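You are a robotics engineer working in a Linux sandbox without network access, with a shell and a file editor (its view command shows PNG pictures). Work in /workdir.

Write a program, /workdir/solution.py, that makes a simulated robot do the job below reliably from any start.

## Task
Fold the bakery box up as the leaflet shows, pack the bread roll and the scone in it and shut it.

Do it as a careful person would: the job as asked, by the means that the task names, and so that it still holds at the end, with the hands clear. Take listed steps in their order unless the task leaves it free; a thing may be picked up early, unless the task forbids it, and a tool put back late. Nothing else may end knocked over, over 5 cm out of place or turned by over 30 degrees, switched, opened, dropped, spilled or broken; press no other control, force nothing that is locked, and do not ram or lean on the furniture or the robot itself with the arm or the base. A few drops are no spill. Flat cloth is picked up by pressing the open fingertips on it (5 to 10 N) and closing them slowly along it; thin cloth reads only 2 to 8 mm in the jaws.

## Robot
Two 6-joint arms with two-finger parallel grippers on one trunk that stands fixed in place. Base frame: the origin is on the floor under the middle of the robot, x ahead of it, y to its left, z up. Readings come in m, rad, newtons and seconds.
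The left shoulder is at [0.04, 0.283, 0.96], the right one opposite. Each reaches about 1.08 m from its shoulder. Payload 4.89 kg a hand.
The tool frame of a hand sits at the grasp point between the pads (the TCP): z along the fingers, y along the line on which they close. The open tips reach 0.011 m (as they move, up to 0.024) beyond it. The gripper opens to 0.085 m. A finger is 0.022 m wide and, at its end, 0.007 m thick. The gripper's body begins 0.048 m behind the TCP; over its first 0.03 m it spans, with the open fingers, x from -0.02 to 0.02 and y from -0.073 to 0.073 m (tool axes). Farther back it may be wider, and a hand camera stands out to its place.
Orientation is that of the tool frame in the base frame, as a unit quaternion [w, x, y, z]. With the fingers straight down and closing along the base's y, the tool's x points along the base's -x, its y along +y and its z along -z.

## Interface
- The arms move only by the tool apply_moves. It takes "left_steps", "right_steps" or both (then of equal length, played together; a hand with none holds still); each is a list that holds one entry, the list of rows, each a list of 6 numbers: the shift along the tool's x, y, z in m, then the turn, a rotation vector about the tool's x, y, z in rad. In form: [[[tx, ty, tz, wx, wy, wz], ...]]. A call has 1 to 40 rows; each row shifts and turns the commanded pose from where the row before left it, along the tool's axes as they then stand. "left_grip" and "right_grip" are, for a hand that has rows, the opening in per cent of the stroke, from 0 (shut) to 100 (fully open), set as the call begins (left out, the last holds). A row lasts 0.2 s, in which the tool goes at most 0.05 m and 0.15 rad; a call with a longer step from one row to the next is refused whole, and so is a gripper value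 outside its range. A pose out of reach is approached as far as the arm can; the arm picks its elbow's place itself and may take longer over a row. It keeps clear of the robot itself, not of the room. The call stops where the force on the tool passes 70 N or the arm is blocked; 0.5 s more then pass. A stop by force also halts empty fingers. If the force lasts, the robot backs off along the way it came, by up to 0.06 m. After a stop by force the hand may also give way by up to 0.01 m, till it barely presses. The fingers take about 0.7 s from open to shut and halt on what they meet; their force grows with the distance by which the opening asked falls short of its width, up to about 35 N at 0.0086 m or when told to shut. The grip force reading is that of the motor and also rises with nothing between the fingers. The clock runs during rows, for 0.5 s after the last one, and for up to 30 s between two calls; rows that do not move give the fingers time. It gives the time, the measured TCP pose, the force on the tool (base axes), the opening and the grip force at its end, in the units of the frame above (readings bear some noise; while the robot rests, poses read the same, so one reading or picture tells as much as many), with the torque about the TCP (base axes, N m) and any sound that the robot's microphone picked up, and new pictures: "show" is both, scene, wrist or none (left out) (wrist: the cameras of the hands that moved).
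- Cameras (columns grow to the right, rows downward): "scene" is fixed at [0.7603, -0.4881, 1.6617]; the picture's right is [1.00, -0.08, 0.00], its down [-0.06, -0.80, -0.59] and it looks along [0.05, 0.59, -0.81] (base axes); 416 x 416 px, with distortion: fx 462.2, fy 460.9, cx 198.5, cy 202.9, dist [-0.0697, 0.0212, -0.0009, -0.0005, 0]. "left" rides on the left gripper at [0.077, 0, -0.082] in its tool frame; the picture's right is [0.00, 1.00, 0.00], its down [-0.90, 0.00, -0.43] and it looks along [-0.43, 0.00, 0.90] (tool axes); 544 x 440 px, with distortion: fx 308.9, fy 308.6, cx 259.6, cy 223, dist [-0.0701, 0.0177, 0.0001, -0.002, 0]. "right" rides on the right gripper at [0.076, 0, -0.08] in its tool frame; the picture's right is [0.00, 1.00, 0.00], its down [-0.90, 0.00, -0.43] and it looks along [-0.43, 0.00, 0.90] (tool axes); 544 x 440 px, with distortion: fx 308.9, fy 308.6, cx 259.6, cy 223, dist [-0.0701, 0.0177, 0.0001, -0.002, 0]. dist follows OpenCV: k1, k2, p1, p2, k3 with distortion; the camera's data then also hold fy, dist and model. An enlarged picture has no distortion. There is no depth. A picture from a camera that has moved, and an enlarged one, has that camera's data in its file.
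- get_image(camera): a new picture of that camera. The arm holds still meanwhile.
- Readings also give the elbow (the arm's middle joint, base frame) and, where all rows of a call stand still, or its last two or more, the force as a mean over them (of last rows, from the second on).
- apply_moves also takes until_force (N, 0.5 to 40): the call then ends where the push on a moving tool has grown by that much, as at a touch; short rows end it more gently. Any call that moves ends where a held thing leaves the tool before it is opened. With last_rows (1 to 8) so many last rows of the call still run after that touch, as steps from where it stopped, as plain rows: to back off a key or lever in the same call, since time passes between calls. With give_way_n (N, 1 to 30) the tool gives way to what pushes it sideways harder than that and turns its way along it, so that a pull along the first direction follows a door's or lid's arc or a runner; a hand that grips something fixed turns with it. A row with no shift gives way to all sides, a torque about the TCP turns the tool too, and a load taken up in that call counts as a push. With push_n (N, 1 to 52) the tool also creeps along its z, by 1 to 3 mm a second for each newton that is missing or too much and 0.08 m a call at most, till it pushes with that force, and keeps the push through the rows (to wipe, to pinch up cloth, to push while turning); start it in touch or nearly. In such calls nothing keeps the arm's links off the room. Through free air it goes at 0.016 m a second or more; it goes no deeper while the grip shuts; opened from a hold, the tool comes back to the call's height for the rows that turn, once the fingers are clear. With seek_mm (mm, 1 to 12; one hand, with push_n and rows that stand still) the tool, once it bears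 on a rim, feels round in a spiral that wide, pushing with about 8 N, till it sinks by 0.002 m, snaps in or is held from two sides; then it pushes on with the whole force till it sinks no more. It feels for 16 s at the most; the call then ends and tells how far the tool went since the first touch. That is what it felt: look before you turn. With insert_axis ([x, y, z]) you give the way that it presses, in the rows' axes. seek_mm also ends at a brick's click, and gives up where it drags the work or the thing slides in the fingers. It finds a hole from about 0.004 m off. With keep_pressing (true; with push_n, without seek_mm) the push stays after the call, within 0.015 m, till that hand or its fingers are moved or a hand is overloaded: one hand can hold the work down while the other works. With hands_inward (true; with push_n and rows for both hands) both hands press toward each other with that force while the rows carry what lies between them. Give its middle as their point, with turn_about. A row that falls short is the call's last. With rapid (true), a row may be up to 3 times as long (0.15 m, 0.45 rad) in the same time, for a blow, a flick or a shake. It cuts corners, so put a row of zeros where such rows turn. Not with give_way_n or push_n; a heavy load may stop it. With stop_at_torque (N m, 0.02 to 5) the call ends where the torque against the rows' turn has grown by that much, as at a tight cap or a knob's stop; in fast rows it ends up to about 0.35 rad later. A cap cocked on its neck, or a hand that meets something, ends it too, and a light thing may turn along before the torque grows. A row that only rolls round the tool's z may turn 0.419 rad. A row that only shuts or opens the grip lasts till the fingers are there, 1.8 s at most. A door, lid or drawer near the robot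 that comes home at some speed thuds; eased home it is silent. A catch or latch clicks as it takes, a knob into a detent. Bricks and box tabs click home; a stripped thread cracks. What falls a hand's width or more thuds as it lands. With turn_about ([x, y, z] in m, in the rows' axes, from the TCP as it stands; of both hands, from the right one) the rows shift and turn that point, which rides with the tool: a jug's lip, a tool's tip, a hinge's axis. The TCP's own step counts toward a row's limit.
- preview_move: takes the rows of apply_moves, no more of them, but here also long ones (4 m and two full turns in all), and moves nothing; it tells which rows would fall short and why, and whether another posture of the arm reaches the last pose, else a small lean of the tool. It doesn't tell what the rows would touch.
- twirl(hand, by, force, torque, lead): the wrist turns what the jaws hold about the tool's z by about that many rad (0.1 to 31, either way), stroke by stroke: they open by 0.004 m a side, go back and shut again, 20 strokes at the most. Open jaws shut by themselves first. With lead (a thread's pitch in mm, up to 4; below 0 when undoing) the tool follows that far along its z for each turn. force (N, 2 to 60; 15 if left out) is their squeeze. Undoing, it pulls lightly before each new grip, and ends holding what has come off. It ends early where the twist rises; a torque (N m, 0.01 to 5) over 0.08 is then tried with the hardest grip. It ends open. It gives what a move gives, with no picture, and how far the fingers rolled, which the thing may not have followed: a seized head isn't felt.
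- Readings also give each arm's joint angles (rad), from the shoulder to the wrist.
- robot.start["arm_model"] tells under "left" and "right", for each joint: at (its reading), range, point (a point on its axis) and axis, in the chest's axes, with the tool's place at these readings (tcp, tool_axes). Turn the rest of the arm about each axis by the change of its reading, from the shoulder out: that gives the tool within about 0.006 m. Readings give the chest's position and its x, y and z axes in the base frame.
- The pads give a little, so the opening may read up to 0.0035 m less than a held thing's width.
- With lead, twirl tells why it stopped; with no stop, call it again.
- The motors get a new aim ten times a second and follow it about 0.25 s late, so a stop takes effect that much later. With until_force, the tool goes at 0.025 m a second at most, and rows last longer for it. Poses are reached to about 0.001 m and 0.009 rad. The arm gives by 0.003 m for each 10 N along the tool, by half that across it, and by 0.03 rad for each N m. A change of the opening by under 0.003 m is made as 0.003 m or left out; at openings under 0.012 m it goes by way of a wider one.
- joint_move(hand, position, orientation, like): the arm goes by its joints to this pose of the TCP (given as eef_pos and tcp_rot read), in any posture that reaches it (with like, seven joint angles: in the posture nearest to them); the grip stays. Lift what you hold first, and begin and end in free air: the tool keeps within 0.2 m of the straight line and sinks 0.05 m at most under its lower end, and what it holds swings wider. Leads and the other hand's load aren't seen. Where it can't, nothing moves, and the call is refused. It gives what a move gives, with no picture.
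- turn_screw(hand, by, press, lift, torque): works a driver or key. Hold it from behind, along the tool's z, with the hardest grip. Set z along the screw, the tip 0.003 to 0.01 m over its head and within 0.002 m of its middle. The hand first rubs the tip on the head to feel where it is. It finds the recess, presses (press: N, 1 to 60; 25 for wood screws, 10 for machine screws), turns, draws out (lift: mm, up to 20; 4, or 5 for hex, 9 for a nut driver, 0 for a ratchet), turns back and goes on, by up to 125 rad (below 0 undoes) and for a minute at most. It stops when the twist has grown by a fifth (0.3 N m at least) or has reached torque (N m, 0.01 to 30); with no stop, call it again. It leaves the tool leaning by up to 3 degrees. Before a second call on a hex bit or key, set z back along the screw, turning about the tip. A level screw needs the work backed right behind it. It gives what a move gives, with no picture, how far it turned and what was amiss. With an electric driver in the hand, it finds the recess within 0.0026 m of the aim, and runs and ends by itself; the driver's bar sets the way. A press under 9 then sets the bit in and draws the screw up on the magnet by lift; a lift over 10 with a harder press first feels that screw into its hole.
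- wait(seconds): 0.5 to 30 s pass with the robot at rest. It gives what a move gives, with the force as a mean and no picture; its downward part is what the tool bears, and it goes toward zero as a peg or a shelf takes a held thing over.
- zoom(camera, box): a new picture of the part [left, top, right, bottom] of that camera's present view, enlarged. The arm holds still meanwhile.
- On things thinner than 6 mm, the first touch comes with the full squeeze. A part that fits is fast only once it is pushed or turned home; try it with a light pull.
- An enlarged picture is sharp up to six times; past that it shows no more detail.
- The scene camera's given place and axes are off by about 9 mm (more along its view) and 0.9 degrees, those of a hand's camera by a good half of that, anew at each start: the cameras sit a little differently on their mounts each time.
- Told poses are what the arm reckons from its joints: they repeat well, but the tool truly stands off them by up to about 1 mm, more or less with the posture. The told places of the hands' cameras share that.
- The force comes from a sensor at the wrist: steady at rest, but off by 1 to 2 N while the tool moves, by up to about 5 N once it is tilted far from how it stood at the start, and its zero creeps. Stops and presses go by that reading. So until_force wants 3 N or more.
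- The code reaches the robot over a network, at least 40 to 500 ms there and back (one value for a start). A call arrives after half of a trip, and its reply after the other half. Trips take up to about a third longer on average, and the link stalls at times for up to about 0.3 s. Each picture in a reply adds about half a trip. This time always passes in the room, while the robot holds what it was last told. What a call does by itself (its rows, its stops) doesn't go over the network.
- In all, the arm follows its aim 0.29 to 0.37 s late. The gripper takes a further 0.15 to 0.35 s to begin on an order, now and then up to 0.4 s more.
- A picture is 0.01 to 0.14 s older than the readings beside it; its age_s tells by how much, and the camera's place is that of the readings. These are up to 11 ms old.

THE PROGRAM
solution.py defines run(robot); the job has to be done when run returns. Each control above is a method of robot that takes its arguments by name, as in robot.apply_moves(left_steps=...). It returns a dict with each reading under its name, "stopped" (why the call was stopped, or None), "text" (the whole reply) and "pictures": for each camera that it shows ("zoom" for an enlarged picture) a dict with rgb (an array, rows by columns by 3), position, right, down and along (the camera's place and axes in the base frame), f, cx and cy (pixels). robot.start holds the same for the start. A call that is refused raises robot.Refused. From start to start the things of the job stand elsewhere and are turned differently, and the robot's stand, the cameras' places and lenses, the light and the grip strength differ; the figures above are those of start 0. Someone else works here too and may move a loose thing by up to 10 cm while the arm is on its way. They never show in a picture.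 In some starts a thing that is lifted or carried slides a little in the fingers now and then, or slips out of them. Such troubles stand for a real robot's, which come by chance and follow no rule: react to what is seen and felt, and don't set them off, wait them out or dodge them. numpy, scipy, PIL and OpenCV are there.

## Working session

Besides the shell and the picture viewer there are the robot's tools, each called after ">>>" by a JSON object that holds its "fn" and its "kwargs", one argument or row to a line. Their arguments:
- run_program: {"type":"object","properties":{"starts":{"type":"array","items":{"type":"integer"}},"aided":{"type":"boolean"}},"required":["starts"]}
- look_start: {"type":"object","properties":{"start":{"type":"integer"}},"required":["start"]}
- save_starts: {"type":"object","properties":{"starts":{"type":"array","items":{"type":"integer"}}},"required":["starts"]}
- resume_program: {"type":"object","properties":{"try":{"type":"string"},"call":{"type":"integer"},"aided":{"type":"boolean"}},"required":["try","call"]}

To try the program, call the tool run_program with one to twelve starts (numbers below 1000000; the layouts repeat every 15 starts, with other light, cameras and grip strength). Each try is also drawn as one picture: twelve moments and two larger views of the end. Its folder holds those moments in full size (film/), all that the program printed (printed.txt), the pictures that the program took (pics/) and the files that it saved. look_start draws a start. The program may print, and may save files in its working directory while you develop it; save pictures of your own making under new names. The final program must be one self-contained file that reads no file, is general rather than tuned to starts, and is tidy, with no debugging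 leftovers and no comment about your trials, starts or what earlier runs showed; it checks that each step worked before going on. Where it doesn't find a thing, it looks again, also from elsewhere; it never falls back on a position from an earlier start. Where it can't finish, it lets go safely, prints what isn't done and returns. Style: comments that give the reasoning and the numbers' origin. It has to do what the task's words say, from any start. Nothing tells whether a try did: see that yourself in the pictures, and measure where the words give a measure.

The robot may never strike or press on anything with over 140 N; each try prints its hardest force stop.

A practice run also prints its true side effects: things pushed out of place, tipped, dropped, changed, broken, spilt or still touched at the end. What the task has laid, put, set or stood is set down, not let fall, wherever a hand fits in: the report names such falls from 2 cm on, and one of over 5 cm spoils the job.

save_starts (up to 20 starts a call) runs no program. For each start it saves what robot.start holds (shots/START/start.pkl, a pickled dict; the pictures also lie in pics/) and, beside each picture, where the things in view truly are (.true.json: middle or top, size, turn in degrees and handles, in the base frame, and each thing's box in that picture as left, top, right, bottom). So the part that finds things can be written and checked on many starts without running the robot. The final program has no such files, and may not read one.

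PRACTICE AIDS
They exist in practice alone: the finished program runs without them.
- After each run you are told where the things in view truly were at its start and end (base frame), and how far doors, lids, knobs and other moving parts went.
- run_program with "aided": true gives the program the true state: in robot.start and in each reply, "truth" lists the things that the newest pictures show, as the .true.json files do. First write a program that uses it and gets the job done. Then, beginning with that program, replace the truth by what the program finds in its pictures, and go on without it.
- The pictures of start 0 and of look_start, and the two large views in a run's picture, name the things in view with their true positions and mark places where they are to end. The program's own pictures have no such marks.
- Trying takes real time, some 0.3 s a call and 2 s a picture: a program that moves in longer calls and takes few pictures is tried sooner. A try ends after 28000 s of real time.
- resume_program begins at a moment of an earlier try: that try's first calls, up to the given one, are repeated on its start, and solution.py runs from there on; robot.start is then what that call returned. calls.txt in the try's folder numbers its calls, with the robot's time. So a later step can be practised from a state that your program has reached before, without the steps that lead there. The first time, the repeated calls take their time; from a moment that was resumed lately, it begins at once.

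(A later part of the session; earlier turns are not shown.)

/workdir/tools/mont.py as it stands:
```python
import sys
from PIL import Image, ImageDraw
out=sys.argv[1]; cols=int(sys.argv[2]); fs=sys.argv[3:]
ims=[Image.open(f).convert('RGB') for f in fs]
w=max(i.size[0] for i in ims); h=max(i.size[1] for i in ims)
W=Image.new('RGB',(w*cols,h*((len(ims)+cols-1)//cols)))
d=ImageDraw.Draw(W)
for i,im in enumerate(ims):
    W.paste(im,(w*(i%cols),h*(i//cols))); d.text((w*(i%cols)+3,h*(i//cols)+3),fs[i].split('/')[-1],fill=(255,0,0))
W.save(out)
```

>>> {"fn": "run_program", "kwargs": {
  "starts": [224,225,226,228,229,231,232,234,235,236,237,238]
}}

```text
start 224: the program ran to its end; ended at 1049 s after 421 calls; force stops 0; side effects: none; picture: runs/073_start224/film.png
truly, at the start (base frame, m): bakery box middle [0.537, 0.013, 0.741], turned -83.0 degrees; bread roll middle [0.679, -0.282, 0.768], turned -90.0 degrees; bakery box inside top [0.541, 0.014, 0.742], turned -83.0 degrees; scone middle [0.679, -0.378, 0.768], turned -90.0 degrees; bakery box left outer wall middle [0.524, 0.12, 0.741], turned to -0.0 degrees (shut 90.0, open 0.0); bakery box right inner wall middle [0.557, -0.152, 0.741], turned to -0.0 degrees (shut 90.0, open 0.0); bakery box left back ear middle [0.601, 0.122, 0.741], turned to 0.0 degrees (shut 90.0, open 0.0); bakery box left wall top middle [0.521, 0.149, 0.741], turned to -0.0 degrees (shut 90.0, open 0.0); cooling board middle [0.679, -0.33, 0.745], turned -180.0 degrees; bakery box left inner wall middle [0.517, 0.178, 0.741], turned to -0.0 degrees (shut 90.0, open 0.0); bakery box back wall middle [0.615, 0.022, 0.741], turned to -0.0 degrees (shut 90.0, open 0.0); bakery box left front ear middle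 [0.45, 0.104, 0.741], turned to -0.0 degrees (shut 90.0, open 0.0); bakery box right wall top middle [0.554, -0.123, 0.741], turned to -0.0 degrees (shut 90.0, open 0.0); bakery box right front ear middle [0.474, -0.096, 0.741], turned to -0.0 degrees (shut 90.0, open 0.0); bakery box front wall middle [0.46, 0.004, 0.741], turned to 0.0 degrees (shut 90.0, open 0.0); bakery box left lid wing middle [0.681, 0.124, 0.741], turned to 0.0 degrees (shut 90.0, open 0.0)
truly, at the end (base frame, m): bakery box left wall top middle [0.477, 0.091, 0.795], turned to 90.1 degrees (shut 90.0, open 0.0); bakery box left outer wall middle [0.477, 0.093, 0.768], turned to 89.5 degrees (shut 90.0, open 0.0); bakery box left lid wing middle [0.476, 0.083, 0.773], turned to 93.8 degrees (shut 90.0, open 0.0); bakery box lid middle [0.475, 0.012, 0.793], turned to 91.0 degrees (shut 90.0, open 0.0); bakery box front wall middle [0.424, 0.013, 0.768], turned to 89.1 degrees (shut 90.0, open 0.0); bakery box tuck flap middle [0.426, 0.013, 0.767], turned to 88.5 degrees (shut 90.0, open 0.0); bakery box back wall middle [0.526, 0.011, 0.768], turned to 91.3 degrees (shut 90.0, open 0.0); bakery box right wall top middle [0.473, -0.067, 0.795], turned to 90.1 degrees (shut 90.0, open 0.0); bakery box right lid wing middle [0.473, -0.06, 0.773], turned to 92.7 degrees (shut 90.0, open 0.0); bakery box right inner wall middle [0.474, -0.064, 0.769], turned to 89.1 degrees (shut 90.0, open 0.0); bakery box right outer wall middle [0.473, -0.069, 0.768], turned to 89.5 degrees (shut 90.0, open 0.0); cooling board middle [0.679, -0.33, 0.745], turned -180.0 degrees
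truly, parts that move: bakery box left outer wall turns from 90 (shut) to 0 (open) degrees: -0 at the start, -0 to 90.4 on the way, 89.5 at the end; bakery box right inner wall turns from 90 (shut) to 0 (open) degrees: -0 at the start, -0 to 104.3 on the way, 89.1 at the end; bakery box left back ear turns from 90 (shut) to 0 (open) degrees: 0 at the start, -17.1 to 148.4 on the way, 89.5 at the end; bakery box left wall top turns from 90 (shut) to 0 (open) degrees: -0 at the start, -0.1 to 98.3 on the way, 90.1 at the end; bakery box left inner wall turns from 90 (shut) to 0 (open) degrees: -0 at the start, -0.1 to 106.7 on the way, 89.1 at the end; bakery box back wall turns from 90 (shut) to 0 (open) degrees: -0 at the start, -0.5 to 145.3 on the way, 91.3 at the end; bakery box left front ear turns from 90 (shut) to 0 (open) degrees: -0 at the start, -18.1 to 154.9 on the way, 89.4 at the end; bakery box right wall top turns from 90 (shut) to 0 (open) degrees: -0 at the start, -0 to 104 on the way, 90.1 at the end
The box is folded, packed and shut.

start 225: the program ran to its end; ended at 1358 s after 455 calls; force stops 0; side effects: none; picture: runs/073_start225/film.png
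truly, at the start (base frame, m): bakery box middle [0.77, 0.078, 0.741], turned -53.0 degrees; bread roll middle [1.024, -0.138, 0.768], turned 108.0 degrees; bakery box inside top [0.773, 0.08, 0.742], turned -53.0 degrees; scone middle [0.994, -0.047, 0.768], turned 108.0 degrees; bakery box left inner wall middle [0.67, 0.21, 0.741], turned to -0.0 degrees (shut 90.0, open 0.0); bakery box left wall top middle [0.687, 0.187, 0.741], turned to -0.0 degrees (shut 90.0, open 0.0); bakery box left outer wall middle [0.705, 0.164, 0.741], turned to -0.0 degrees (shut 90.0, open 0.0); bakery box left back ear middle [0.77, 0.204, 0.741], turned to 0.0 degrees (shut 90.0, open 0.0); bakery box left front ear middle [0.648, 0.112, 0.741], turned to -0.0 degrees (shut 90.0, open 0.0); bakery box left lid wing middle [0.839, 0.246, 0.741], turned to 0.0 degrees (shut 90.0, open 0.0); bakery box back wall middle [0.832, 0.125, 0.741], turned to -0.0 degrees (shut 90.0, open 0.0); bakery box front wall middle [0.708, 0.031, 0.741], turned to 0.0 degrees (shut 90.0, open 0.0); bakery box right front ear middle [0.77, -0.048, 0.741], turned to -0.0 degrees (shut 90.0, open 0.0); bakery box lid middle [0.893, 0.171, 0.741], turned to -0.0 degrees (shut 90.0, open 0.0); bakery box right inner wall middle [0.87, -0.054, 0.741], turned to -0.0 degrees (shut 90.0, open 0.0); bakery box right wall top middle [0.853, -0.032, 0.741], turned to -0.0 degrees (shut 90.0, open 0.0)
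truly, at the end (base frame, m): bakery box middle [0.681, 0.119, 0.741], turned -74.0 degrees; bread roll middle [0.673, 0.089, 0.76], turned 69.0 degrees; bakery box left wall top middle [0.659, 0.195, 0.795], turned to 90.4 degrees (shut 90.0, open 0.0); bakery box left lid wing middle [0.656, 0.186, 0.791], turned to 93.0 degrees (shut 90.0, open 0.0); bakery box left outer wall middle [0.658, 0.197, 0.768], turned to 89.5 degrees (shut 90.0, open 0.0); bakery box right front ear middle [0.675, 0.036, 0.767], turned to 89.4 degrees (shut 90.0, open 0.0); bakery box right wall top middle [0.703, 0.044, 0.795], turned to 90.0 degrees (shut 90.0, open 0.0); bakery box right lid wing middle [0.696, 0.05, 0.791], turned to 93.5 degrees (shut 90.0, open 0.0); bakery box right outer wall middle [0.703, 0.042, 0.768], turned to 89.5 degrees (shut 90.0, open 0.0); bakery box tuck flap middle [0.635, 0.106, 0.8], turned to 102.2 degrees (shut 90.0, open 0.0); bakery box front wall middle [0.631, 0.105, 0.768], turned to 89.2 degrees (shut 90.0, open 0.0); bakery box lid middle [0.683, 0.12, 0.809], turned to 71.9 degrees (shut 90.0, open 0.0); bakery box back wall middle [0.729, 0.134, 0.768], turned to 91.3 degrees (shut 90.0, open 0.0)
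truly, parts that move: bakery box left inner wall turns from 90 (shut) to 0 (open) degrees: -0 at the start, -0 to 96.2 on the way, 88.8 at the end; bakery box left wall top turns from 90 (shut) to 0 (open) degrees: -0 at the start, -0 to 101.5 on the way, 90.4 at the end; bakery box left outer wall turns from 90 (shut) to 0 (open) degrees: -0 at the start, -0 to 90.4 on the way, 89.5 at the end; bakery box left back ear turns from 90 (shut) to 0 (open) degrees: 0 at the start, -25.2 to 146.1 on the way, 89.5 at the end; bakery box left front ear turns from 90 (shut) to 0 (open) degrees: -0 at the start, -13.8 to 155.8 on the way, 89.4 at the end; bakery box left lid wing turns from 90 (shut) to 0 (open) degrees: 0 at the start, 0 to 157.9 on the way, 93 at the end; bakery box back wall turns from 90 (shut) to 0 (open) degrees: -0 at the start, -0.5 to 148.1 on the way, 91.3 at the end; bakery box front wall turns from 90 (shut) to 0 (open) degrees: 0 at the start, 0 to 144.6 on the way, 89.2 at the end
Trouble at "fold the tuck flap in": stopped in row 16 (left hand): the arm was blocked (forearm on something outside); the commanded pose is now the measured one
The box is folded, packed and shut.

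start 226: the program ran to its end; ended at 1130 s after 415 calls; force stops 0; side effects: none; picture: runs/073_start226/film.png
truly, at the start (base frame, m): bakery box middle [0.695, 0.02, 0.741], turned -72.0 degrees; bread roll middle [0.788, -0.329, 0.768], turned 14.0 degrees; bakery box inside top [0.698, 0.021, 0.742], turned -72.0 degrees; scone middle [0.881, -0.305, 0.768], turned 14.0 degrees; bakery box left front ear middle [0.591, 0.091, 0.741], turned to -0.0 degrees (shut 90.0, open 0.0); bakery box left wall top middle [0.651, 0.15, 0.741], turned to -0.0 degrees (shut 90.0, open 0.0); bakery box left outer wall middle [0.661, 0.122, 0.741], turned to -0.0 degrees (shut 90.0, open 0.0); bakery box left inner wall middle [0.642, 0.177, 0.741], turned to -0.0 degrees (shut 90.0, open 0.0); bakery box front wall middle [0.621, -0.005, 0.741], turned to 0.0 degrees (shut 90.0, open 0.0); bakery box left back ear middle [0.735, 0.139, 0.741], turned to 0.0 degrees (shut 90.0, open 0.0); bakery box back wall middle [0.769, 0.044, 0.741], turned to -0.0 degrees (shut 90.0, open 0.0); bakery box right front ear middle [0.654, -0.1, 0.741], turned to -0.0 degrees (shut 90.0, open 0.0); bakery box right outer wall middle [0.729, -0.083, 0.741], turned to -0.0 degrees (shut 90.0, open 0.0); bakery box left lid wing middle [0.814, 0.157, 0.741], turned to 0.0 degrees (shut 90.0, open 0.0); bakery box right wall top middle [0.738, -0.111, 0.741], turned to -0.0 degrees (shut 90.0, open 0.0); bakery box lid middle [0.842, 0.068, 0.741], turned to -0.0 degrees (shut 90.0, open 0.0)
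truly, at the end (base frame, m): bakery box left wall top middle [0.622, 0.085, 0.795], turned to 90.4 degrees (shut 90.0, open 0.0); bakery box left lid wing middle [0.621, 0.078, 0.773], turned to 91.3 degrees (shut 90.0, open 0.0); bakery box left outer wall middle [0.622, 0.087, 0.768], turned to 89.5 degrees (shut 90.0, open 0.0); bakery box lid middle [0.621, 0.006, 0.793], turned to 91.1 degrees (shut 90.0, open 0.0); bakery box front wall middle [0.57, 0.007, 0.768], turned to 89.2 degrees (shut 90.0, open 0.0); bakery box tuck flap middle [0.572, 0.007, 0.767], turned to 88.5 degrees (shut 90.0, open 0.0); bakery box back wall middle [0.671, 0.006, 0.768], turned to 91.3 degrees (shut 90.0, open 0.0); bakery box right wall top middle [0.62, -0.072, 0.795], turned to 92.0 degrees (shut 90.0, open 0.0); bakery box right lid wing middle [0.62, -0.064, 0.773], turned to 95.5 degrees (shut 90.0, open 0.0); bakery box right inner wall middle [0.62, -0.07, 0.769], turned to 87.3 degrees (shut 90.0, open 0.0); bakery box right outer wall middle [0.62, -0.075, 0.768], turned to 89.5 degrees (shut 90.0, open 0.0); cooling board middle [0.834, -0.317, 0.745], turned -76.0 degrees
truly, parts that move: bakery box left front ear turns from 90 (shut) to 0 (open) degrees: -0 at the start, -14 to 153.3 on the way, 89.4 at the end; bakery box left wall top turns from 90 (shut) to 0 (open) degrees: -0 at the start, -0 to 100.5 on the way, 90.4 at the end; bakery box left outer wall turns from 90 (shut) to 0 (open) degrees: -0 at the start, -0 to 90.4 on the way, 89.5 at the end; bakery box left inner wall turns from 90 (shut) to 0 (open) degrees: -0 at the start, -0 to 104.5 on the way, 88.8 at the end; bakery box front wall turns from 90 (shut) to 0 (open) degrees: 0 at the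 start, -0.1 to 144.6 on the way, 89.2 at the end; bakery box left back ear turns from 90 (shut) to 0 (open) degrees: 0 at the start, -18.7 to 145.8 on the way, 89.5 at the end; bakery box back wall turns from 90 (shut) to 0 (open) degrees: -0 at the start, -0.6 to 145.9 on the way, 91.3 at the end; bakery box right front ear turns from 90 (shut) to 0 (open) degrees: -0 at the start, -14 to 155.6 on the way, 89.4 at the end
The box is folded, packed and shut.

start 228: the program ran to its end; ended at 1085 s after 446 calls; force stops 0; side effects: none; picture: runs/073_start228/film.png
truly, at the start (base frame, m): bakery box middle [0.724, -0.034, 0.741], turned -98.0 degrees; bread roll middle [0.803, -0.273, 0.768], turned -51.0 degrees; bakery box inside top [0.728, -0.035, 0.742], turned -98.0 degrees; scone middle [0.863, -0.347, 0.768], turned -51.0 degrees; bakery box left front ear middle [0.662, 0.076, 0.741], turned to -0.0 degrees (shut 90.0, open 0.0); bakery box left inner wall middle [0.747, 0.13, 0.741], turned to -0.0 degrees (shut 90.0, open 0.0); bakery box left wall top middle [0.743, 0.102, 0.741], turned to -0.0 degrees (shut 90.0, open 0.0); bakery box left outer wall middle [0.739, 0.073, 0.741], turned to -0.0 degrees (shut 90.0, open 0.0); bakery box front wall middle [0.647, -0.023, 0.741], turned to 0.0 degrees (shut 90.0, open 0.0); bakery box right front ear middle [0.635, -0.123, 0.741], turned to -0.0 degrees (shut 90.0, open 0.0); bakery box right inner wall middle [0.702, -0.198, 0.741], turned to -0.0 degrees (shut 90.0, open 0.0); bakery box left back ear middle [0.814, 0.055, 0.741], turned to 0.0 degrees (shut 90.0, open 0.0); bakery box right wall top middle [0.705, -0.17, 0.741], turned to -0.0 degrees (shut 90.0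, open 0.0); bakery box right outer wall middle [0.709, -0.141, 0.741], turned to -0.0 degrees (shut 90.0, open 0.0); bakery box back wall middle [0.802, -0.045, 0.741], turned to -0.0 degrees (shut 90.0, open 0.0)
truly, at the end (base frame, m): bakery box middle [0.622, 0.004, 0.741], turned -92.0 degrees; bread roll middle [0.644, 0.032, 0.76], turned -62.0 degrees; bakery box inside top [0.626, 0.004, 0.742], turned -92.0 degrees; scone middle [0.63, -0.022, 0.76], turned -32.0 degrees; bakery box left wall top middle [0.625, 0.083, 0.795], turned to 87.6 degrees (shut 90.0, open 0.0); bakery box right wall top middle [0.619, -0.075, 0.795], turned to 89.2 degrees (shut 90.0, open 0.0); bakery box left front ear middle [0.596, 0.084, 0.767], turned to 89.4 degrees (shut 90.0, open 0.0); bakery box left outer wall middle [0.625, 0.085, 0.768], turned to 89.5 degrees (shut 90.0, open 0.0); bakery box right front ear middle [0.589, -0.074, 0.767], turned to 89.4 degrees (shut 90.0, open 0.0); bakery box left inner wall middle [0.625, 0.08, 0.769], turned to 91.6 degrees (shut 90.0, open 0.0); bakery box right outer wall middle [0.618, -0.077, 0.768], turned to 89.5 degrees (shut 90.0, open 0.0); bakery box left lid wing middle [0.624, 0.076, 0.773], turned to 92.1 degrees (shut 90.0, open 0.0); bakery box right inner wall middle [0.619, -0.072, 0.769], turned to 90.0 degrees (shut 90.0, open 0.0); bakery box right lid wing middle [0.618, -0.068, 0.773], turned to 92.4 degrees (shut 90.0, open 0.0); cooling board middle [0.833, -0.31, 0.745], turned -141.0 degrees; bakery box lid middle [0.622, 0.004, 0.793], turned to 90.8 degrees (shut 90.0, open 0.0)
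truly, parts that move: bakery box left front ear turns from 90 (shut) to 0 (open) degrees: -0 at the start, -17.3 to 154.8 on the way, 89.4 at the end; bakery box left inner wall turns from 90 (shut) to 0 (open) degrees: -0 at the start, -0.2 to 105.7 on the way, 91.6 at the end; bakery box left wall top turns from 90 (shut) to 0 (open) degrees: -0 at the start, -0.1 to 101.4 on the way, 87.6 at the end; bakery box left outer wall turns from 90 (shut) to 0 (open) degrees: -0 at the start, -0 to 90.4 on the way, 89.5 at the end; bakery box front wall turns from 90 (shut) to 0 (open) degrees: 0 at the start, -0.1 to 145.3 on the way, 89.1 at the end; bakery box right front ear turns from 90 (shut) to 0 (open) degrees: -0 at the start, -17.3 to 151.4 on the way, 89.4 at the end; bakery box right inner wall turns from 90 (shut) to 0 (open) degrees: -0 at the start, -0 to 102.2 on the way, 90 at the end; bakery box left back ear turns from 90 (shut) to 0 (open) degrees: 0 at the start, -19.8 to 147.6 on the way, 89.5 at the end
The box is folded, packed and shut.

start 229: the program ran to its end; ended at 1055 s after 413 calls; force stops 0; side effects: none; picture: runs/073_start229/film.png
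truly, at the start (base frame, m): bakery box middle [0.765, 0.135, 0.741], turned -48.0 degrees; bread roll middle [1.013, -0.089, 0.768], turned 114.0 degrees; bakery box inside top [0.768, 0.137, 0.742], turned -48.0 degrees; scone middle [0.974, -0.001, 0.77], turned 114.0 degrees; bakery box left inner wall middle [0.653, 0.257, 0.741], turned to 0.0 degrees (shut 90.0, open 0.0); bakery box right front ear middle [0.776, 0.009, 0.741], turned to -0.0 degrees (shut 90.0, open 0.0); bakery box left wall top middle [0.672, 0.236, 0.741], turned to 0.0 degrees (shut 90.0, open 0.0); bakery box left back ear middle [0.754, 0.26, 0.741], turned to 0.0 degrees (shut 90.0, open 0.0); bakery box left outer wall middle [0.692, 0.215, 0.741], turned to -0.0 degrees (shut 90.0, open 0.0); bakery box left lid wing middle [0.818, 0.308, 0.741], turned to -0.0 degrees (shut 90.0, open 0.0); bakery box front wall middle [0.707, 0.082, 0.741], turned to -0.0 degrees (shut 90.0, open 0.0); bakery box right inner wall middle [0.876, 0.012, 0.741], turned to -0.1 degrees (shut 90.0, open 0.0); bakery box right wall top middle [0.857, 0.033, 0.741], turned to -0.1 degrees (shut 90.0, open 0.0); bakery box left front ear middle [0.641, 0.158, 0.741], turned to -0.0 degrees (shut 90.0, open 0.0); bakery box right outer wall middle [0.837, 0.055, 0.741], turned to 0.0 degrees (shut 90.0, open 0.0); bakery box back wall middle [0.822, 0.187, 0.741], turned to 0.1 degrees (shut 90.0, open 0.0)
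truly, at the end (base frame, m): bakery box left wall top middle [0.584, 0.287, 0.795], turned to 92.8 degrees (shut 90.0, open 0.0); bakery box right wall top middle [0.642, 0.14, 0.795], turned to 88.9 degrees (shut 90.0, open 0.0); bakery box right front ear middle [0.614, 0.13, 0.767], turned to 89.4 degrees (shut 90.0, open 0.0); bakery box left outer wall middle [0.583, 0.289, 0.768], turned to 89.5 degrees (shut 90.0, open 0.0); bakery box left lid wing middle [0.586, 0.28, 0.773], turned to 93.0 degrees (shut 90.0, open 0.0); bakery box right outer wall middle [0.642, 0.138, 0.768], turned to 89.5 degrees (shut 90.0, open 0.0); bakery box right lid wing middle [0.638, 0.147, 0.773], turned to 93.3 degrees (shut 90.0, open 0.0); bakery box right inner wall middle [0.641, 0.143, 0.769], turned to 90.3 degrees (shut 90.0, open 0.0); bakery box front wall middle [0.565, 0.194, 0.768], turned to 89.2 degrees (shut 90.0, open 0.0); bakery box tuck flap middle [0.567, 0.195, 0.767], turned to 88.4 degrees (shut 90.0, open 0.0); bakery box lid middle [0.613, 0.213, 0.793], turned to 91.1 degrees (shut 90.0, open 0.0); bakery box back wall middle [0.659, 0.232, 0.768], turned to 91.2 degrees (shut 90.0, open 0.0)
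truly, parts that move: bakery box left inner wall turns from 90 (shut) to 0 (open) degrees: 0 at the start, 0 to 105.8 on the way, 86.4 at the end; bakery box right front ear turns from 90 (shut) to 0 (open) degrees: -0 at the start, -14.4 to 155.8 on the way, 89.4 at the end; bakery box left wall top turns from 90 (shut) to 0 (open) degrees: 0 at the start, 0 to 102.5 on the way, 92.8 at the end; bakery box left back ear turns from 90 (shut) to 0 (open) degrees: 0 at the start, -21.1 to 148.1 on the way, 89.5 at the end; bakery box left outer wall turns from 90 (shut) to 0 (open) degrees: -0 at the start, -0 to 90.4 on the way, 89.5 at the end; bakery box left lid wing turns from 90 (shut) to 0 (open) degrees: -0 at the start, -0 to 158.3 on the way, 93 at the end; bakery box front wall turns from 90 (shut) to 0 (open) degrees: -0 at the start, -0 to 144.9 on the way, 89.2 at the end; bakery box right inner wall turns from 90 (shut) to 0 (open) degrees: -0.1 at the start, -0.1 to 106 on the way, 90.3 at the end
The box is folded, packed and shut.

start 231: the program ran to its end; ended at 1120 s after 412 calls; force stops 0; side effects: none; picture: runs/073_start231/film.png
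truly, at the start (base frame, m): bakery box middle [0.688, -0.063, 0.741], turned -89.0 degrees; bread roll middle [0.7, -0.312, 0.769], turned -24.0 degrees; bakery box inside top [0.692, -0.063, 0.742], turned -89.0 degrees; scone middle [0.788, -0.351, 0.769], turned -24.0 degrees; bakery box left front ear middle [0.609, 0.035, 0.741], turned to -0.0 degrees (shut 90.0, open 0.0); bakery box left inner wall middle [0.684, 0.102, 0.741], turned to 0.0 degrees (shut 90.0, open 0.0); bakery box left wall top middle [0.685, 0.074, 0.741], turned to 0.0 degrees (shut 90.0, open 0.0); bakery box left outer wall middle [0.686, 0.045, 0.741], turned to -0.0 degrees (shut 90.0, open 0.0); bakery box front wall middle [0.611, -0.065, 0.741], turned to 0.0 degrees (shut 90.0, open 0.0); bakery box left back ear middle [0.762, 0.039, 0.741], turned to 0.0 degrees (shut 90.0, open 0.0); bakery box right front ear middle [0.614, -0.166, 0.741], turned to -0.0 degrees (shut 90.0, open 0.0); bakery box back wall middle [0.766, -0.061, 0.741], turned to -0.0 degrees (shut 90.0, open 0.0); bakery box right inner wall middle [0.692, -0.229, 0.741], turned to -0.1 degrees (shut 90.0, open 0.0); cooling board middle [0.744, -0.331, 0.746], turned -114.0 degrees; bakery box right wall top middle [0.692, -0.201, 0.741], turned to -0.1 degrees (shut 90.0, open 0.0); bakery box left lid wing middle [0.842, 0.033, 0.741], turned to -0.0 degrees (shut 90.0, open 0.0)
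truly, at the end (base frame, m): bakery box middle [0.624, 0.004, 0.741], turned -90.0 degrees; bread roll middle [0.643, 0.035, 0.76], turned -33.0 degrees; bakery box inside top [0.628, 0.004, 0.742], turned -90.0 degrees; scone middle [0.641, -0.02, 0.76], turned -12.0 degrees; cooling board middle [0.744, -0.331, 0.745], turned -114.0 degrees; bakery box left wall top middle [0.624, 0.083, 0.795], turned to 89.7 degrees (shut 90.0, open 0.0); bakery box right wall top middle [0.624, -0.075, 0.795], turned to 90.7 degrees (shut 90.0, open 0.0); bakery box left front ear middle [0.594, 0.082, 0.767], turned to 89.4 degrees (shut 90.0, open 0.0); bakery box left outer wall middle [0.624, 0.085, 0.768], turned to 89.5 degrees (shut 90.0, open 0.0); bakery box right front ear middle [0.595, -0.075, 0.767], turned to 89.4 degrees (shut 90.0, open 0.0); bakery box left inner wall middle [0.624, 0.08, 0.769], turned to 89.6 degrees (shut 90.0, open 0.0); bakery box left lid wing middle [0.623, 0.076, 0.773], turned to 92.2 degrees (shut 90.0, open 0.0); bakery box right outer wall middle [0.624, -0.077, 0.768], turned to 89.5 degrees (shut 90.0, open 0.0); bakery box right inner wall middle [0.624, -0.072, 0.769], turned to 88.5 degrees (shut 90.0, open 0.0); bakery box right lid wing middle [0.624, -0.067, 0.773], turned to 95.9 degrees (shut 90.0, open 0.0); bakery box lid middle [0.624, 0.004, 0.793], turned to 90.9 degrees (shut 90.0, open 0.0)
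truly, parts that move: bakery box left front ear turns from 90 (shut) to 0 (open) degrees: -0 at the start, -18.5 to 154.2 on the way, 89.4 at the end; bakery box left inner wall turns from 90 (shut) to 0 (open) degrees: 0 at the start, 0 to 104.4 on the way, 89.6 at the end; bakery box left wall top turns from 90 (shut) to 0 (open) degrees: 0 at the start, 0 to 99.2 on the way, 89.7 at the end; bakery box left outer wall turns from 90 (shut) to 0 (open) degrees: -0 at the start, -0 to 90.3 on the way, 89.5 at the end; bakery box front wall turns from 90 (shut) to 0 (open) degrees: 0 at the start, -0.3 to 145.8 on the way, 89.1 at the end; bakery box left back ear turns from 90 (shut) to 0 (open) degrees: 0 at the start, -17.3 to 146.7 on the way, 89.5 at the end; bakery box right front ear turns from 90 (shut) to 0 (open) degrees: -0 at the start, -18.5 to 154.6 on the way, 89.4 at the end; bakery box back wall turns from 90 (shut) to 0 (open) degrees: -0 at the start, -0.5 to 145.4 on the way, 91.3 at the end
The box is folded, packed and shut.

start 232: the program ran to its end; ended at 1019 s after 452 calls; force stops 0; side effects: none; picture: runs/073_start232/film.png
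truly, at the start (base frame, m): bakery box middle [0.755, 0.079, 0.741], turned -86.0 degrees; bread roll middle [0.792, -0.356, 0.768], turned 179.0 degrees; bakery box inside top [0.759, 0.079, 0.742], turned -86.0 degrees; scone middle [0.696, -0.355, 0.768], turned 179.0 degrees; bakery box left front ear middle [0.671, 0.173, 0.741], turned to -0.0 degrees (shut 90.0, open 0.0); bakery box front wall middle [0.677, 0.073, 0.741], turned to 0.0 degrees (shut 90.0, open 0.0); bakery box left outer wall middle [0.746, 0.187, 0.741], turned to -0.0 degrees (shut 90.0, open 0.0); bakery box left wall top middle [0.744, 0.216, 0.741], turned to -0.0 degrees (shut 90.0, open 0.0); cooling board middle [0.744, -0.356, 0.745], turned 89.0 degrees; bakery box left inner wall middle [0.742, 0.244, 0.741], turned to -0.0 degrees (shut 90.0, open 0.0); bakery box right front ear middle [0.686, -0.027, 0.741], turned to -0.0 degrees (shut 90.0, open 0.0); bakery box left back ear middle [0.823, 0.185, 0.741], turned to 0.0 degrees (shut 90.0, open 0.0); bakery box back wall middle [0.833, 0.085, 0.741], turned to -0.0 degrees (shut 90.0, open 0.0); bakery box right outer wall middle [0.763, -0.029, 0.741], turned to -0.0 degrees (shut 90.0, open 0.0); bakery box right wall top middle [0.765, -0.058, 0.741], turned to -0.0 degrees (shut 90.0, open 0.0); bakery box right back ear middle [0.838, -0.015, 0.741], turned to 0.0 degrees (shut 90.0, open 0.0)
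truly, at the end (base frame, m): cooling board middle [0.744, -0.356, 0.745], turned 89.0 degrees; bakery box left wall top middle [0.675, 0.092, 0.795], turned to 91.1 degrees (shut 90.0, open 0.0); bakery box right wall top middle [0.678, -0.065, 0.795], turned to 90.5 degrees (shut 90.0, open 0.0); bakery box left outer wall middle [0.675, 0.095, 0.768], turned to 89.5 degrees (shut 90.0, open 0.0); bakery box right outer wall middle [0.678, -0.067, 0.768], turned to 89.5 degrees (shut 90.0, open 0.0); bakery box left lid wing middle [0.674, 0.085, 0.773], turned to 93.6 degrees (shut 90.0, open 0.0); bakery box right inner wall middle [0.678, -0.062, 0.769], turned to 88.8 degrees (shut 90.0, open 0.0); bakery box right lid wing middle [0.677, -0.058, 0.773], turned to 93.8 degrees (shut 90.0, open 0.0); bakery box front wall middle [0.625, 0.013, 0.768], turned to 89.1 degrees (shut 90.0, open 0.0); bakery box tuck flap middle [0.627, 0.013, 0.767], turned to 88.6 degrees (shut 90.0, open 0.0); bakery box lid middle [0.676, 0.014, 0.793], turned to 90.9 degrees (shut 90.0, open 0.0); bakery box back wall middle [0.727, 0.015, 0.768], turned to 91.4 degrees (shut 90.0, open 0.0)
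truly, parts that move: bakery box left front ear turns from 90 (shut) to 0 (open) degrees: -0 at the start, -18 to 153.5 on the way, 89.4 at the end; bakery box front wall turns from 90 (shut) to 0 (open) degrees: 0 at the start, -1.5 to 145.6 on the way, 89.1 at the end; bakery box left outer wall turns from 90 (shut) to 0 (open) degrees: -0 at the start, -0 to 90.4 on the way, 89.5 at the end; bakery box left wall top turns from 90 (shut) to 0 (open) degrees: -0 at the start, -0.1 to 101.5 on the way, 91.1 at the end; bakery box left inner wall turns from 90 (shut) to 0 (open) degrees: -0 at the start, -0.1 to 103.5 on the way, 88.1 at the end; bakery box right front ear turns from 90 (shut) to 0 (open) degrees: -0 at the start, -18 to 151.6 on the way, 89.4 at the end; bakery box left back ear turns from 90 (shut) to 0 (open) degrees: 0 at the start, -20.8 to 150.4 on the way, 89.5 at the end; bakery box back wall turns from 90 (shut) to 0 (open) degrees: -0 at the start, -0.5 to 146.6 on the way, 91.4 at the end
The box is folded, packed and shut.

start 234: the program ran to its end; ended at 1081 s after 421 calls; force stops 0; side effects: none; picture: runs/073_start234/film.png
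truly, at the start (base frame, m): bakery box middle [0.795, -0.09, 0.741], turned -74.0 degrees; bread roll middle [0.902, -0.337, 0.768], turned -68.0 degrees; bakery box inside top [0.799, -0.089, 0.742], turned -74.0 degrees; scone middle [0.937, -0.426, 0.768], turned -68.0 degrees; bakery box left front ear middle [0.694, -0.015, 0.741], turned to -0.0 degrees (shut 90.0, open 0.0); bakery box left inner wall middle [0.749, 0.069, 0.741], turned to -0.0 degrees (shut 90.0, open 0.0); bakery box left wall top middle [0.757, 0.042, 0.741], turned to -0.0 degrees (shut 90.0, open 0.0); bakery box left outer wall middle [0.765, 0.014, 0.741], turned to -0.0 degrees (shut 90.0, open 0.0); bakery box front wall middle [0.721, -0.112, 0.741], turned to 0.0 degrees (shut 90.0, open 0.0); bakery box left back ear middle [0.84, 0.028, 0.741], turned to 0.0 degrees (shut 90.0, open 0.0); bakery box right front ear middle [0.75, -0.208, 0.741], turned to -0.0 degrees (shut 90.0, open 0.0)
truly, at the end (base frame, m): bakery box middle [0.723, -0.073, 0.741], turned -92.0 degrees; bread roll middle [0.742, -0.043, 0.76], turned -73.0 degrees; bakery box inside top [0.727, -0.073, 0.742], turned -92.0 degrees; scone middle [0.724, -0.097, 0.76], turned -47.0 degrees; bakery box right wall top middle [0.72, -0.152, 0.795], turned to 89.5 degrees (shut 90.0, open 0.0); bakery box left wall top middle [0.725, 0.006, 0.795], turned to 89.8 degrees (shut 90.0, open 0.0); bakery box left front ear middle [0.696, 0.007, 0.767], turned to 89.4 degrees (shut 90.0, open 0.0); bakery box right front ear middle [0.691, -0.151, 0.767], turned to 89.4 degrees (shut 90.0, open 0.0); bakery box right outer wall middle [0.72, -0.154, 0.768], turned to 89.5 degrees (shut 90.0, open 0.0);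 bakery box left outer wall middle [0.726, 0.008, 0.768], turned to 89.5 degrees (shut 90.0, open 0.0); bakery box right inner wall middle [0.72, -0.149, 0.769], turned to 89.7 degrees (shut 90.0, open 0.0); bakery box right lid wing middle [0.72, -0.144, 0.773], turned to 93.2 degrees (shut 90.0, open 0.0); bakery box left inner wall middle [0.725, 0.003, 0.769], turned to 89.4 degrees (shut 90.0, open 0.0); bakery box left lid wing middle [0.725, -0.002, 0.773], turned to 94.2 degrees (shut 90.0, open 0.0); bakery box front wall middle [0.671, -0.071, 0.768], turned to 89.1 degrees (shut 90.0, open 0.0); bakery box tuck flap middle [0.673, -0.071, 0.767], turned to 88.5 degrees (shut 90.0, open 0.0)
truly, parts that move: bakery box left front ear turns from 90 (shut) to 0 (open) degrees: -0 at the start, -16.5 to 157 on the way, 89.4 at the end; bakery box left inner wall turns from 90 (shut) to 0 (open) degrees: -0 at the start, -0 to 106.1 on the way, 89.4 at the end; bakery box left wall top turns from 90 (shut) to 0 (open) degrees: -0 at the start, -0 to 97.7 on the way, 89.8 at the end; bakery box left outer wall turns from 90 (shut) to 0 (open) degrees: -0 at the start, -0 to 90.3 on the way, 89.5 at the end; bakery box front wall turns from 90 (shut) to 0 (open) degrees: 0 at the start, -0.2 to 145.1 on the way, 89.1 at the end; bakery box left back ear turns from 90 (shut) to 0 (open) degrees: 0 at the start, -18.3 to 145.4 on the way, 89.5 at the end; bakery box right front ear turns from 90 (shut) to 0 (open) degrees: -0 at the start, -16.5 to 154.2 on the way, 89.4 at the end; bakery box back wall turns from 90 (shut) to 0 (open) degrees: -0 at the start, -0.6 to 145.7 on the way, 91.4 at the end
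The box is folded, packed and shut.

start 235: the program ran to its end; ended at 1253 s after 458 calls; force stops 0; side effects: none; picture: runs/073_start235/film.png
truly, at the start (base frame, m): bakery box middle [0.539, 0.015, 0.741], turned -83.0 degrees; bread roll middle [0.648, -0.312, 0.768], turned 1.0 degrees; bakery box inside top [0.543, 0.016, 0.742], turned -83.0 degrees; scone middle [0.744, -0.31, 0.768], turned 1.0 degrees; bakery box left outer wall middle [0.527, 0.123, 0.741], turned to -0.0 degrees (shut 90.0, open 0.0); bakery box left wall top middle [0.524, 0.152, 0.741], turned to -0.0 degrees (shut 90.0, open 0.0); bakery box left back ear middle [0.604, 0.124, 0.741], turned to 0.0 degrees (shut 90.0, open 0.0); bakery box left inner wall middle [0.52, 0.18, 0.741], turned to -0.0 degrees (shut 90.0, open 0.0); bakery box left front ear middle [0.452, 0.107, 0.741], turned to -0.0 degrees (shut 90.0, open 0.0); cooling board middle [0.696, -0.311, 0.745], turned -89.0 degrees; bakery box back wall middle [0.617, 0.024, 0.741], turned to -0.0 degrees (shut 90.0, open 0.0); bakery box left lid wing middle [0.684, 0.125, 0.741], turned to 0.0 degrees (shut 90.0, open 0.0); bakery box front wall middle [0.462, 0.007, 0.741], turned to 0.0 degrees (shut 90.0, open 0.0); bakery box lid middle [0.693, 0.033, 0.741], turned to -0.0 degrees (shut 90.0, open 0.0); bakery box right back ear middle [0.627, -0.076, 0.741], turned to 0.0 degrees (shut 90.0, open 0.0); bakery box right outer wall middle [0.552, -0.092, 0.741], turned to -0.0 degrees (shut 90.0, open 0.0)
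truly, at the end (base frame, m): bakery box middle [0.474, 0.021, 0.741], turned -90.0 degrees; bread roll middle [0.494, 0.06, 0.76], turned -28.0 degrees; bakery box inside top [0.478, 0.021, 0.742], turned -90.0 degrees; scone middle [0.481, -0.004, 0.76], turned -16.0 degrees; bakery box left wall top middle [0.474, 0.1, 0.795], turned to 89.9 degrees (shut 90.0, open 0.0); bakery box right wall top middle [0.474, -0.058, 0.795], turned to 88.8 degrees (shut 90.0, open 0.0); bakery box left outer wall middle [0.474, 0.102, 0.768], turned to 89.5 degrees (shut 90.0, open 0.0); bakery box left front ear middle [0.445, 0.1, 0.767], turned to 89.4 degrees (shut 90.0, open 0.0); bakery box right outer wall middle [0.474, -0.06, 0.768], turned to 89.5 degrees (shut 90.0, open 0.0); bakery box left inner wall middle [0.474, 0.097, 0.769], turned to 89.3 degrees (shut 90.0, open 0.0); bakery box right front ear middle [0.445, -0.057, 0.767], turned to 89.4 degrees (shut 90.0, open 0.0); bakery box left lid wing middle [0.473, 0.092, 0.773], turned to 95.5 degrees (shut 90.0, open 0.0); bakery box right inner wall middle [0.474, -0.055, 0.769], turned to 90.4 degrees (shut 90.0, open 0.0); bakery box right lid wing middle [0.473, -0.051, 0.773], turned to 90.5 degrees (shut 90.0, open 0.0); cooling board middle [0.696, -0.31, 0.745], turned -89.0 degrees; bakery box lid middle [0.474, 0.021, 0.793], turned to 91.0 degrees (shut 90.0, open 0.0)
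truly, parts that move: bakery box left outer wall turns from 90 (shut) to 0 (open) degrees: -0 at the start, -0 to 90.4 on the way, 89.5 at the end; bakery box left wall top turns from 90 (shut) to 0 (open) degrees: -0 at the start, -0 to 101.6 on the way, 89.9 at the end; bakery box left back ear turns from 90 (shut) to 0 (open) degrees: 0 at the start, -19.9 to 149.5 on the way, 89.5 at the end; bakery box left inner wall turns from 90 (shut) to 0 (open) degrees: -0 at the start, -0 to 95.4 on the way, 89.3 at the end; bakery box left front ear turns from 90 (shut) to 0 (open) degrees: -0 at the start, -18.2 to 155.2 on the way, 89.4 at the end; bakery box back wall turns from 90 (shut) to 0 (open) degrees: -0 at the start, -0.5 to 146.2 on the way, 91.4 at the end; bakery box left lid wing turns from 90 (shut) to 0 (open) degrees: 0 at the start, 0 to 162.6 on the way, 95.5 at the end; bakery box front wall turns from 90 (shut) to 0 (open) degrees: 0 at the start, -0.5 to 145.7 on the way, 89.1 at the end
The box is folded, packed and shut.

start 236: the program ran to its end; ended at 1147 s after 440 calls; force stops 0; side effects: none; picture: runs/073_start236/film.png
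truly, at the start (base frame, m): bakery box middle [0.594, -0.034, 0.741], turned -137.0 degrees; bread roll middle [0.596, -0.325, 0.768], turned -38.0 degrees; bakery box inside top [0.597, -0.036, 0.742], turned -137.0 degrees; scone middle [0.672, -0.384, 0.768], turned -38.0 degrees; bakery box right inner wall middle [0.472, -0.146, 0.741], turned to -0.0 degrees (shut 90.0, open 0.0); cooling board middle [0.634, -0.355, 0.745], turned -128.0 degrees; bakery box right back ear middle [0.572, -0.158, 0.741], turned to 0.0 degrees (shut 90.0, open 0.0); bakery box right wall top middle [0.493, -0.127, 0.741], turned to -0.0 degrees (shut 90.0, open 0.0); bakery box right lid wing middle [0.632, -0.211, 0.741], turned to 0.0 degrees (shut 90.0, open 0.0); bakery box right outer wall middle [0.514, -0.107, 0.741], turned to -0.0 degrees (shut 90.0, open 0.0); bakery box left front ear middle [0.616, 0.091, 0.741], turned to -0.0 degrees (shut 90.0, open 0.0); bakery box front wall middle [0.541, 0.024, 0.741], turned to 0.0 degrees (shut 90.0, open 0.0); bakery box left outer wall middle [0.673, 0.04, 0.741], turned to -0.0 degrees (shut 90.0, open 0.0); bakery box left wall top middle [0.695, 0.059, 0.741], turned to -0.0 degrees (shut 90.0, open 0.0); bakery box right front ear middle [0.468, -0.045, 0.741], turned to -0.0 degrees (shut 90.0, open 0.0); bakery box left inner wall middle [0.716, 0.079, 0.741], turned to -0.0 degrees (shut 90.0, open 0.0)
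truly, at the end (base frame, m): bakery box left wall top middle [0.464, 0.1, 0.795], turned to 87.8 degrees (shut 90.0, open 0.0); bakery box left lid wing middle [0.463, 0.093, 0.773], turned to 92.3 degrees (shut 90.0, open 0.0); bakery box left outer wall middle [0.464, 0.102, 0.768], turned to 89.5 degrees (shut 90.0, open 0.0); bakery box lid middle [0.465, 0.021, 0.793], turned to 90.4 degrees (shut 90.0, open 0.0); bakery box tuck flap middle [0.416, 0.02, 0.768], turned to 89.1 degrees (shut 90.0, open 0.0); bakery box front wall middle [0.414, 0.02, 0.768], turned to 89.0 degrees (shut 90.0, open 0.0); bakery box back wall middle [0.516, 0.022, 0.768], turned to 91.4 degrees (shut 90.0, open 0.0); bakery box right wall top middle [0.467, -0.058, 0.795], turned to 88.8 degrees (shut 90.0, open 0.0); bakery box right lid wing middle [0.466, -0.05, 0.774], turned to 94.9 degrees (shut 90.0, open 0.0); bakery box right inner wall middle [0.467, -0.055, 0.769], turned to 90.5 degrees (shut 90.0, open 0.0); bakery box right outer wall middle [0.467, -0.06, 0.768], turned to 89.5 degrees (shut 90.0, open 0.0); cooling board middle [0.634, -0.355, 0.745], turned -128.0 degrees
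truly, parts that move: bakery box right inner wall turns from 90 (shut) to 0 (open) degrees: -0 at the start, -0 to 93 on the way, 90.5 at the end; bakery box right back ear turns from 90 (shut) to 0 (open) degrees: 0 at the start, -19.9 to 149.7 on the way, 89.5 at the end; bakery box right wall top turns from 90 (shut) to 0 (open) degrees: -0 at the start, -0 to 103.6 on the way, 88.8 at the end; bakery box right lid wing turns from 90 (shut) to 0 (open) degrees: 0 at the start, 0 to 160.9 on the way, 94.9 at the end; bakery box right outer wall turns from 90 (shut) to 0 (open) degrees: -0 at the start, -0 to 90.4 on the way, 89.5 at the end; bakery box left front ear turns from 90 (shut) to 0 (open) degrees: -0 at the start, -18.4 to 154.7 on the way, 89.4 at the end; bakery box front wall turns from 90 (shut) to 0 (open) degrees: 0 at the start, -0.1 to 145.7 on the way, 89 at the end; bakery box left outer wall turns from 90 (shut) to 0 (open) degrees: -0 at the start, -0 to 90.4 on the way, 89.5 at the end
The box is folded, packed and shut.

start 237: the program ran to its end; ended at 1024 s after 422 calls; force stops 0; side effects: none; picture: runs/073_start237/film.png
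truly, at the start (base frame, m): bakery box middle [0.569, -0.028, 0.741], turned -72.0 degrees; bread roll middle [0.693, -0.409, 0.768], turned 99.0 degrees; bakery box inside top [0.573, -0.027, 0.742], turned -72.0 degrees; scone middle [0.679, -0.315, 0.768], turned 99.0 degrees; bakery box left back ear middle [0.61, 0.091, 0.741], turned to 0.0 degrees (shut 90.0, open 0.0); bakery box left lid wing middle [0.688, 0.109, 0.741], turned to 0.0 degrees (shut 90.0, open 0.0); bakery box back wall middle [0.643, -0.004, 0.741], turned to -0.0 degrees (shut 90.0, open 0.0); bakery box lid middle [0.716, 0.02, 0.741], turned to -0.0 degrees (shut 90.0, open 0.0); bakery box left outer wall middle [0.535, 0.074, 0.741], turned to -0.0 degrees (shut 90.0, open 0.0); bakery box left wall top middle [0.526, 0.102, 0.741], turned to -0.0 degrees (shut 90.0, open 0.0); bakery box left inner wall middle [0.517, 0.129, 0.741], turned to -0.0 degrees (shut 90.0, open 0.0); bakery box tuck flap middle [0.786, 0.044, 0.741], turned to -0.0 degrees (shut 90.0, open 0.0); bakery box right lid wing middle [0.746, -0.067, 0.741], turned to 0.0 degrees (shut 90.0, open 0.0); bakery box left front ear middle [0.465, 0.043, 0.741], turned to -0.0 degrees (shut 90.0, open 0.0); bakery box right back ear middle [0.673, -0.1, 0.741], turned to 0.0 degrees (shut 90.0, open 0.0); bakery box front wall middle [0.495, -0.053, 0.741], turned to 0.0 degrees (shut 90.0, open 0.0)
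truly, at the end (base frame, m): bakery box middle [0.477, 0.009, 0.741], turned -92.0 degrees; bread roll middle [0.478, -0.023, 0.76], turned -148.0 degrees; bakery box inside top [0.481, 0.009, 0.742], turned -92.0 degrees; scone middle [0.493, 0.04, 0.76], turned 102.0 degrees; bakery box right wall top middle [0.475, -0.07, 0.795], turned to 90.0 degrees (shut 90.0, open 0.0); bakery box left wall top middle [0.479, 0.088, 0.795], turned to 91.7 degrees (shut 90.0, open 0.0); bakery box right outer wall middle [0.475, -0.072, 0.768], turned to 89.5 degrees (shut 90.0, open 0.0); bakery box left outer wall middle [0.479, 0.09, 0.768], turned to 89.5 degrees (shut 90.0, open 0.0); bakery box left front ear middle [0.45, 0.088, 0.767], turned to 89.4 degrees (shut 90.0, open 0.0); bakery box right front ear middle [0.446, -0.069, 0.767], turned to 89.4 degrees (shut 90.0, open 0.0); bakery box right inner wall middle [0.475, -0.067, 0.769], turned to 89.2 degrees (shut 90.0, open 0.0); bakery box right lid wing middle [0.474, -0.063, 0.773], turned to 93.1 degrees (shut 90.0, open 0.0); bakery box left inner wall middle [0.479, 0.085, 0.769], turned to 87.5 degrees (shut 90.0, open 0.0); bakery box left lid wing middle [0.479, 0.08, 0.773], turned to 93.7 degrees (shut 90.0, open 0.0); cooling board middle [0.686, -0.362, 0.745], turned 9.0 degrees; bakery box lid middle [0.477, 0.009, 0.793], turned to 91.0 degrees (shut 90.0, open 0.0)
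truly, parts that move: bakery box left back ear turns from 90 (shut) to 0 (open) degrees: 0 at the start, -20.6 to 148.2 on the way, 89.5 at the end; bakery box left lid wing turns from 90 (shut) to 0 (open) degrees: 0 at the start, 0 to 159.5 on the way, 93.7 at the end; bakery box back wall turns from 90 (shut) to 0 (open) degrees: -0 at the start, -0.6 to 146.5 on the way, 91.4 at the end; bakery box lid turns from 90 (shut) to 0 (open) degrees: -0 at the start, -35.6 to 91 on the way, 91 at the end; bakery box left outer wall turns from 90 (shut) to 0 (open) degrees: -0 at the start, -0 to 90.3 on the way, 89.5 at the end; bakery box left wall top turns from 90 (shut) to 0 (open) degrees: -0 at the start, -0 to 101.6 on the way, 91.7 at the end; bakery box left inner wall turns from 90 (shut) to 0 (open) degrees: -0 at the start, -0 to 103.9 on the way, 87.5 at the end; bakery box tuck flap turns from 90 (shut) to 0 (open) degrees: -0 at the start, -0 to 119.3 on the way, 88.5 at the end
The box is folded, packed and shut.

start 238: the program ran to its end; ended at 1006 s after 413 calls; force stops 0; side effects: none; picture: runs/073_start238/film.png
truly, at the start (base frame, m): bakery box middle [0.684, -0.024, 0.741], turned -93.0 degrees; bread roll middle [0.73, -0.375, 0.768], turned 70.0 degrees; bakery box inside top [0.688, -0.024, 0.742], turned -93.0 degrees; scone middle [0.762, -0.284, 0.768], turned 70.0 degrees; bakery box left front ear middle [0.613, 0.081, 0.741], turned to -0.0 degrees (shut 90.0, open 0.0); bakery box front wall middle [0.606, -0.019, 0.741], turned to 0.0 degrees (shut 90.0, open 0.0); bakery box left outer wall middle [0.69, 0.084, 0.741], turned to -0.0 degrees (shut 90.0, open 0.0); bakery box left wall top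 middle [0.692, 0.113, 0.741], turned to -0.0 degrees (shut 90.0, open 0.0); bakery box left inner wall middle [0.693, 0.142, 0.741], turned to -0.0 degrees (shut 90.0, open 0.0); bakery box right front ear middle [0.602, -0.119, 0.741], turned to -0.0 degrees (shut 90.0, open 0.0); bakery box left back ear middle [0.766, 0.072, 0.741], turned to 0.0 degrees (shut 90.0, open 0.0); bakery box back wall middle [0.762, -0.028, 0.741], turned to -0.0 degrees (shut 90.0, open 0.0); bakery box right outer wall middle [0.677, -0.131, 0.741], turned to -0.0 degrees (shut 90.0, open 0.0); bakery box right wall top middle [0.676, -0.161, 0.741], turned to -0.0 degrees (shut 90.0, open 0.0); bakery box right back ear middle [0.754, -0.128, 0.741], turned to 0.0 degrees (shut 90.0, open 0.0); cooling board middle [0.746, -0.33, 0.745], turned -20.0 degrees
truly, at the end (base frame, m): bakery box middle [0.582, 0.017, 0.741], turned -91.0 degrees; bread roll middle [0.571, -0.018, 0.76], turned 140.0 degrees; bakery box inside top [0.586, 0.016, 0.742], turned -91.0 degrees; scone middle [0.583, 0.045, 0.76], turned 45.0 degrees; bakery box left wall top middle [0.583, 0.095, 0.795], turned to 91.3 degrees (shut 90.0, open 0.0); bakery box right wall top middle [0.581, -0.062, 0.795], turned to 90.4 degrees (shut 90.0, open 0.0); bakery box left front ear middle [0.554, 0.096, 0.767], turned to 89.4 degrees (shut 90.0, open 0.0); cooling board middle [0.746, -0.33, 0.745], turned -20.0 degrees; bakery box left outer wall middle [0.583, 0.098, 0.768], turned to 89.5 degrees (shut 90.0, open 0.0); bakery box right front ear middle [0.552, -0.062, 0.767], turned to 89.4 degrees (shut 90.0, open 0.0); bakery box right outer wall middle [0.581, -0.064, 0.768], turned to 89.5 degrees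 (shut 90.0, open 0.0); bakery box left inner wall middle [0.583, 0.092, 0.769], turned to 87.9 degrees (shut 90.0, open 0.0); bakery box left lid wing middle [0.582, 0.088, 0.774], turned to 93.7 degrees (shut 90.0, open 0.0); bakery box right inner wall middle [0.581, -0.059, 0.769], turned to 88.8 degrees (shut 90.0, open 0.0); bakery box right lid wing middle [0.58, -0.055, 0.774], turned to 92.6 degrees (shut 90.0, open 0.0); bakery box lid middle [0.582, 0.017, 0.793], turned to 90.4 degrees (shut 90.0, open 0.0)
truly, parts that move: bakery box left front ear turns from 90 (shut) to 0 (open) degrees: -0 at the start, -16.9 to 153.7 on the way, 89.4 at the end; bakery box front wall turns from 90 (shut) to 0 (open) degrees: 0 at the start, 0 to 145.2 on the way, 89.1 at the end; bakery box left outer wall turns from 90 (shut) to 0 (open) degrees: -0 at the start, -0 to 90.4 on the way, 89.5 at the end; bakery box left wall top turns from 90 (shut) to 0 (open) degrees: -0 at the start, -0 to 102.3 on the way, 91.3 at the end; bakery box left inner wall turns from 90 (shut) to 0 (open) degrees: -0 at the start, -0 to 106 on the way, 87.9 at the end; bakery box right front ear turns from 90 (shut) to 0 (open) degrees: -0 at the start, -16.9 to 154 on the way, 89.4 at the end; bakery box left back ear turns from 90 (shut) to 0 (open) degrees: 0 at the start, -20.3 to 149.2 on the way, 89.5 at the end; bakery box back wall turns from 90 (shut) to 0 (open) degrees: -0 at the start, -0.5 to 146.4 on the way, 91.3 at the end
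The box is folded, packed and shut.
```

```bash
cd /workdir; d=runs/073_start225; ls $d/pics | grep png | tail -16 | tr '\n' ' '; grep -n get_image $d/calls.txt | tail -12 | tr '\n' ';'; echo; tail -22 $d/calls.txt | tr '\n' ';'; python3 tools/mont.py /tmp/m225.png 4 $(ls $d/pics/*.png | tail -8); ls $d/film
```

```text
295_right.png 307_right.png 311_right.png 315_right.png 351_right.png 356_right.png 359_right.png 390_right.png 409_right.png 429_left.png 452_left.png 456_left.png 478_left.png 481_left.png 484_left.png 510_left.png 302:302 841.4 s get_image;306:306 855.2 s get_image;309:309 865.2 s get_image;339:339 926.4 s get_image;357:357 980.7 s get_image;376:376 1041.3 s get_image;398:398 1106.9 s get_image;401:401 1142.6 s get_image;422:422 1228.5 s get_image;425:425 1241.2 s get_image;428:428 1255.0 s get_image;453:453 1324.0 s get_image;
434 1273.2 s apply_moves;435 1274.9 s apply_moves;436 1276.6 s apply_moves;437 1278.1 s apply_moves;438 1279.8 s apply_moves;439 1281.7 s apply_moves;440 1285.6 s apply_moves;441 1287.5 s apply_moves;442 1289.8 s apply_moves;443 1291.8 s apply_moves;444 1293.3 s apply_moves;445 1306.3 s wait;446 1309.6 s apply_moves;447 1311.3 s apply_moves;448 1315.7 s apply_moves;449 1317.4 s apply_moves;450 1319.7 s apply_moves;451 1321.2 s apply_moves;452 1323.5 s apply_moves;453 1324.0 s get_image;454 1354.4 s apply_moves;455 1357.5 s apply_moves;00_0s.png
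01_37s.png
02_78s.png
03_135s.png
04_199s.png
05_300s.png
06_426s.png
07_611s.png
08_811s.png
09_1003s.png
10_1202s.png
11_1358s.png
```

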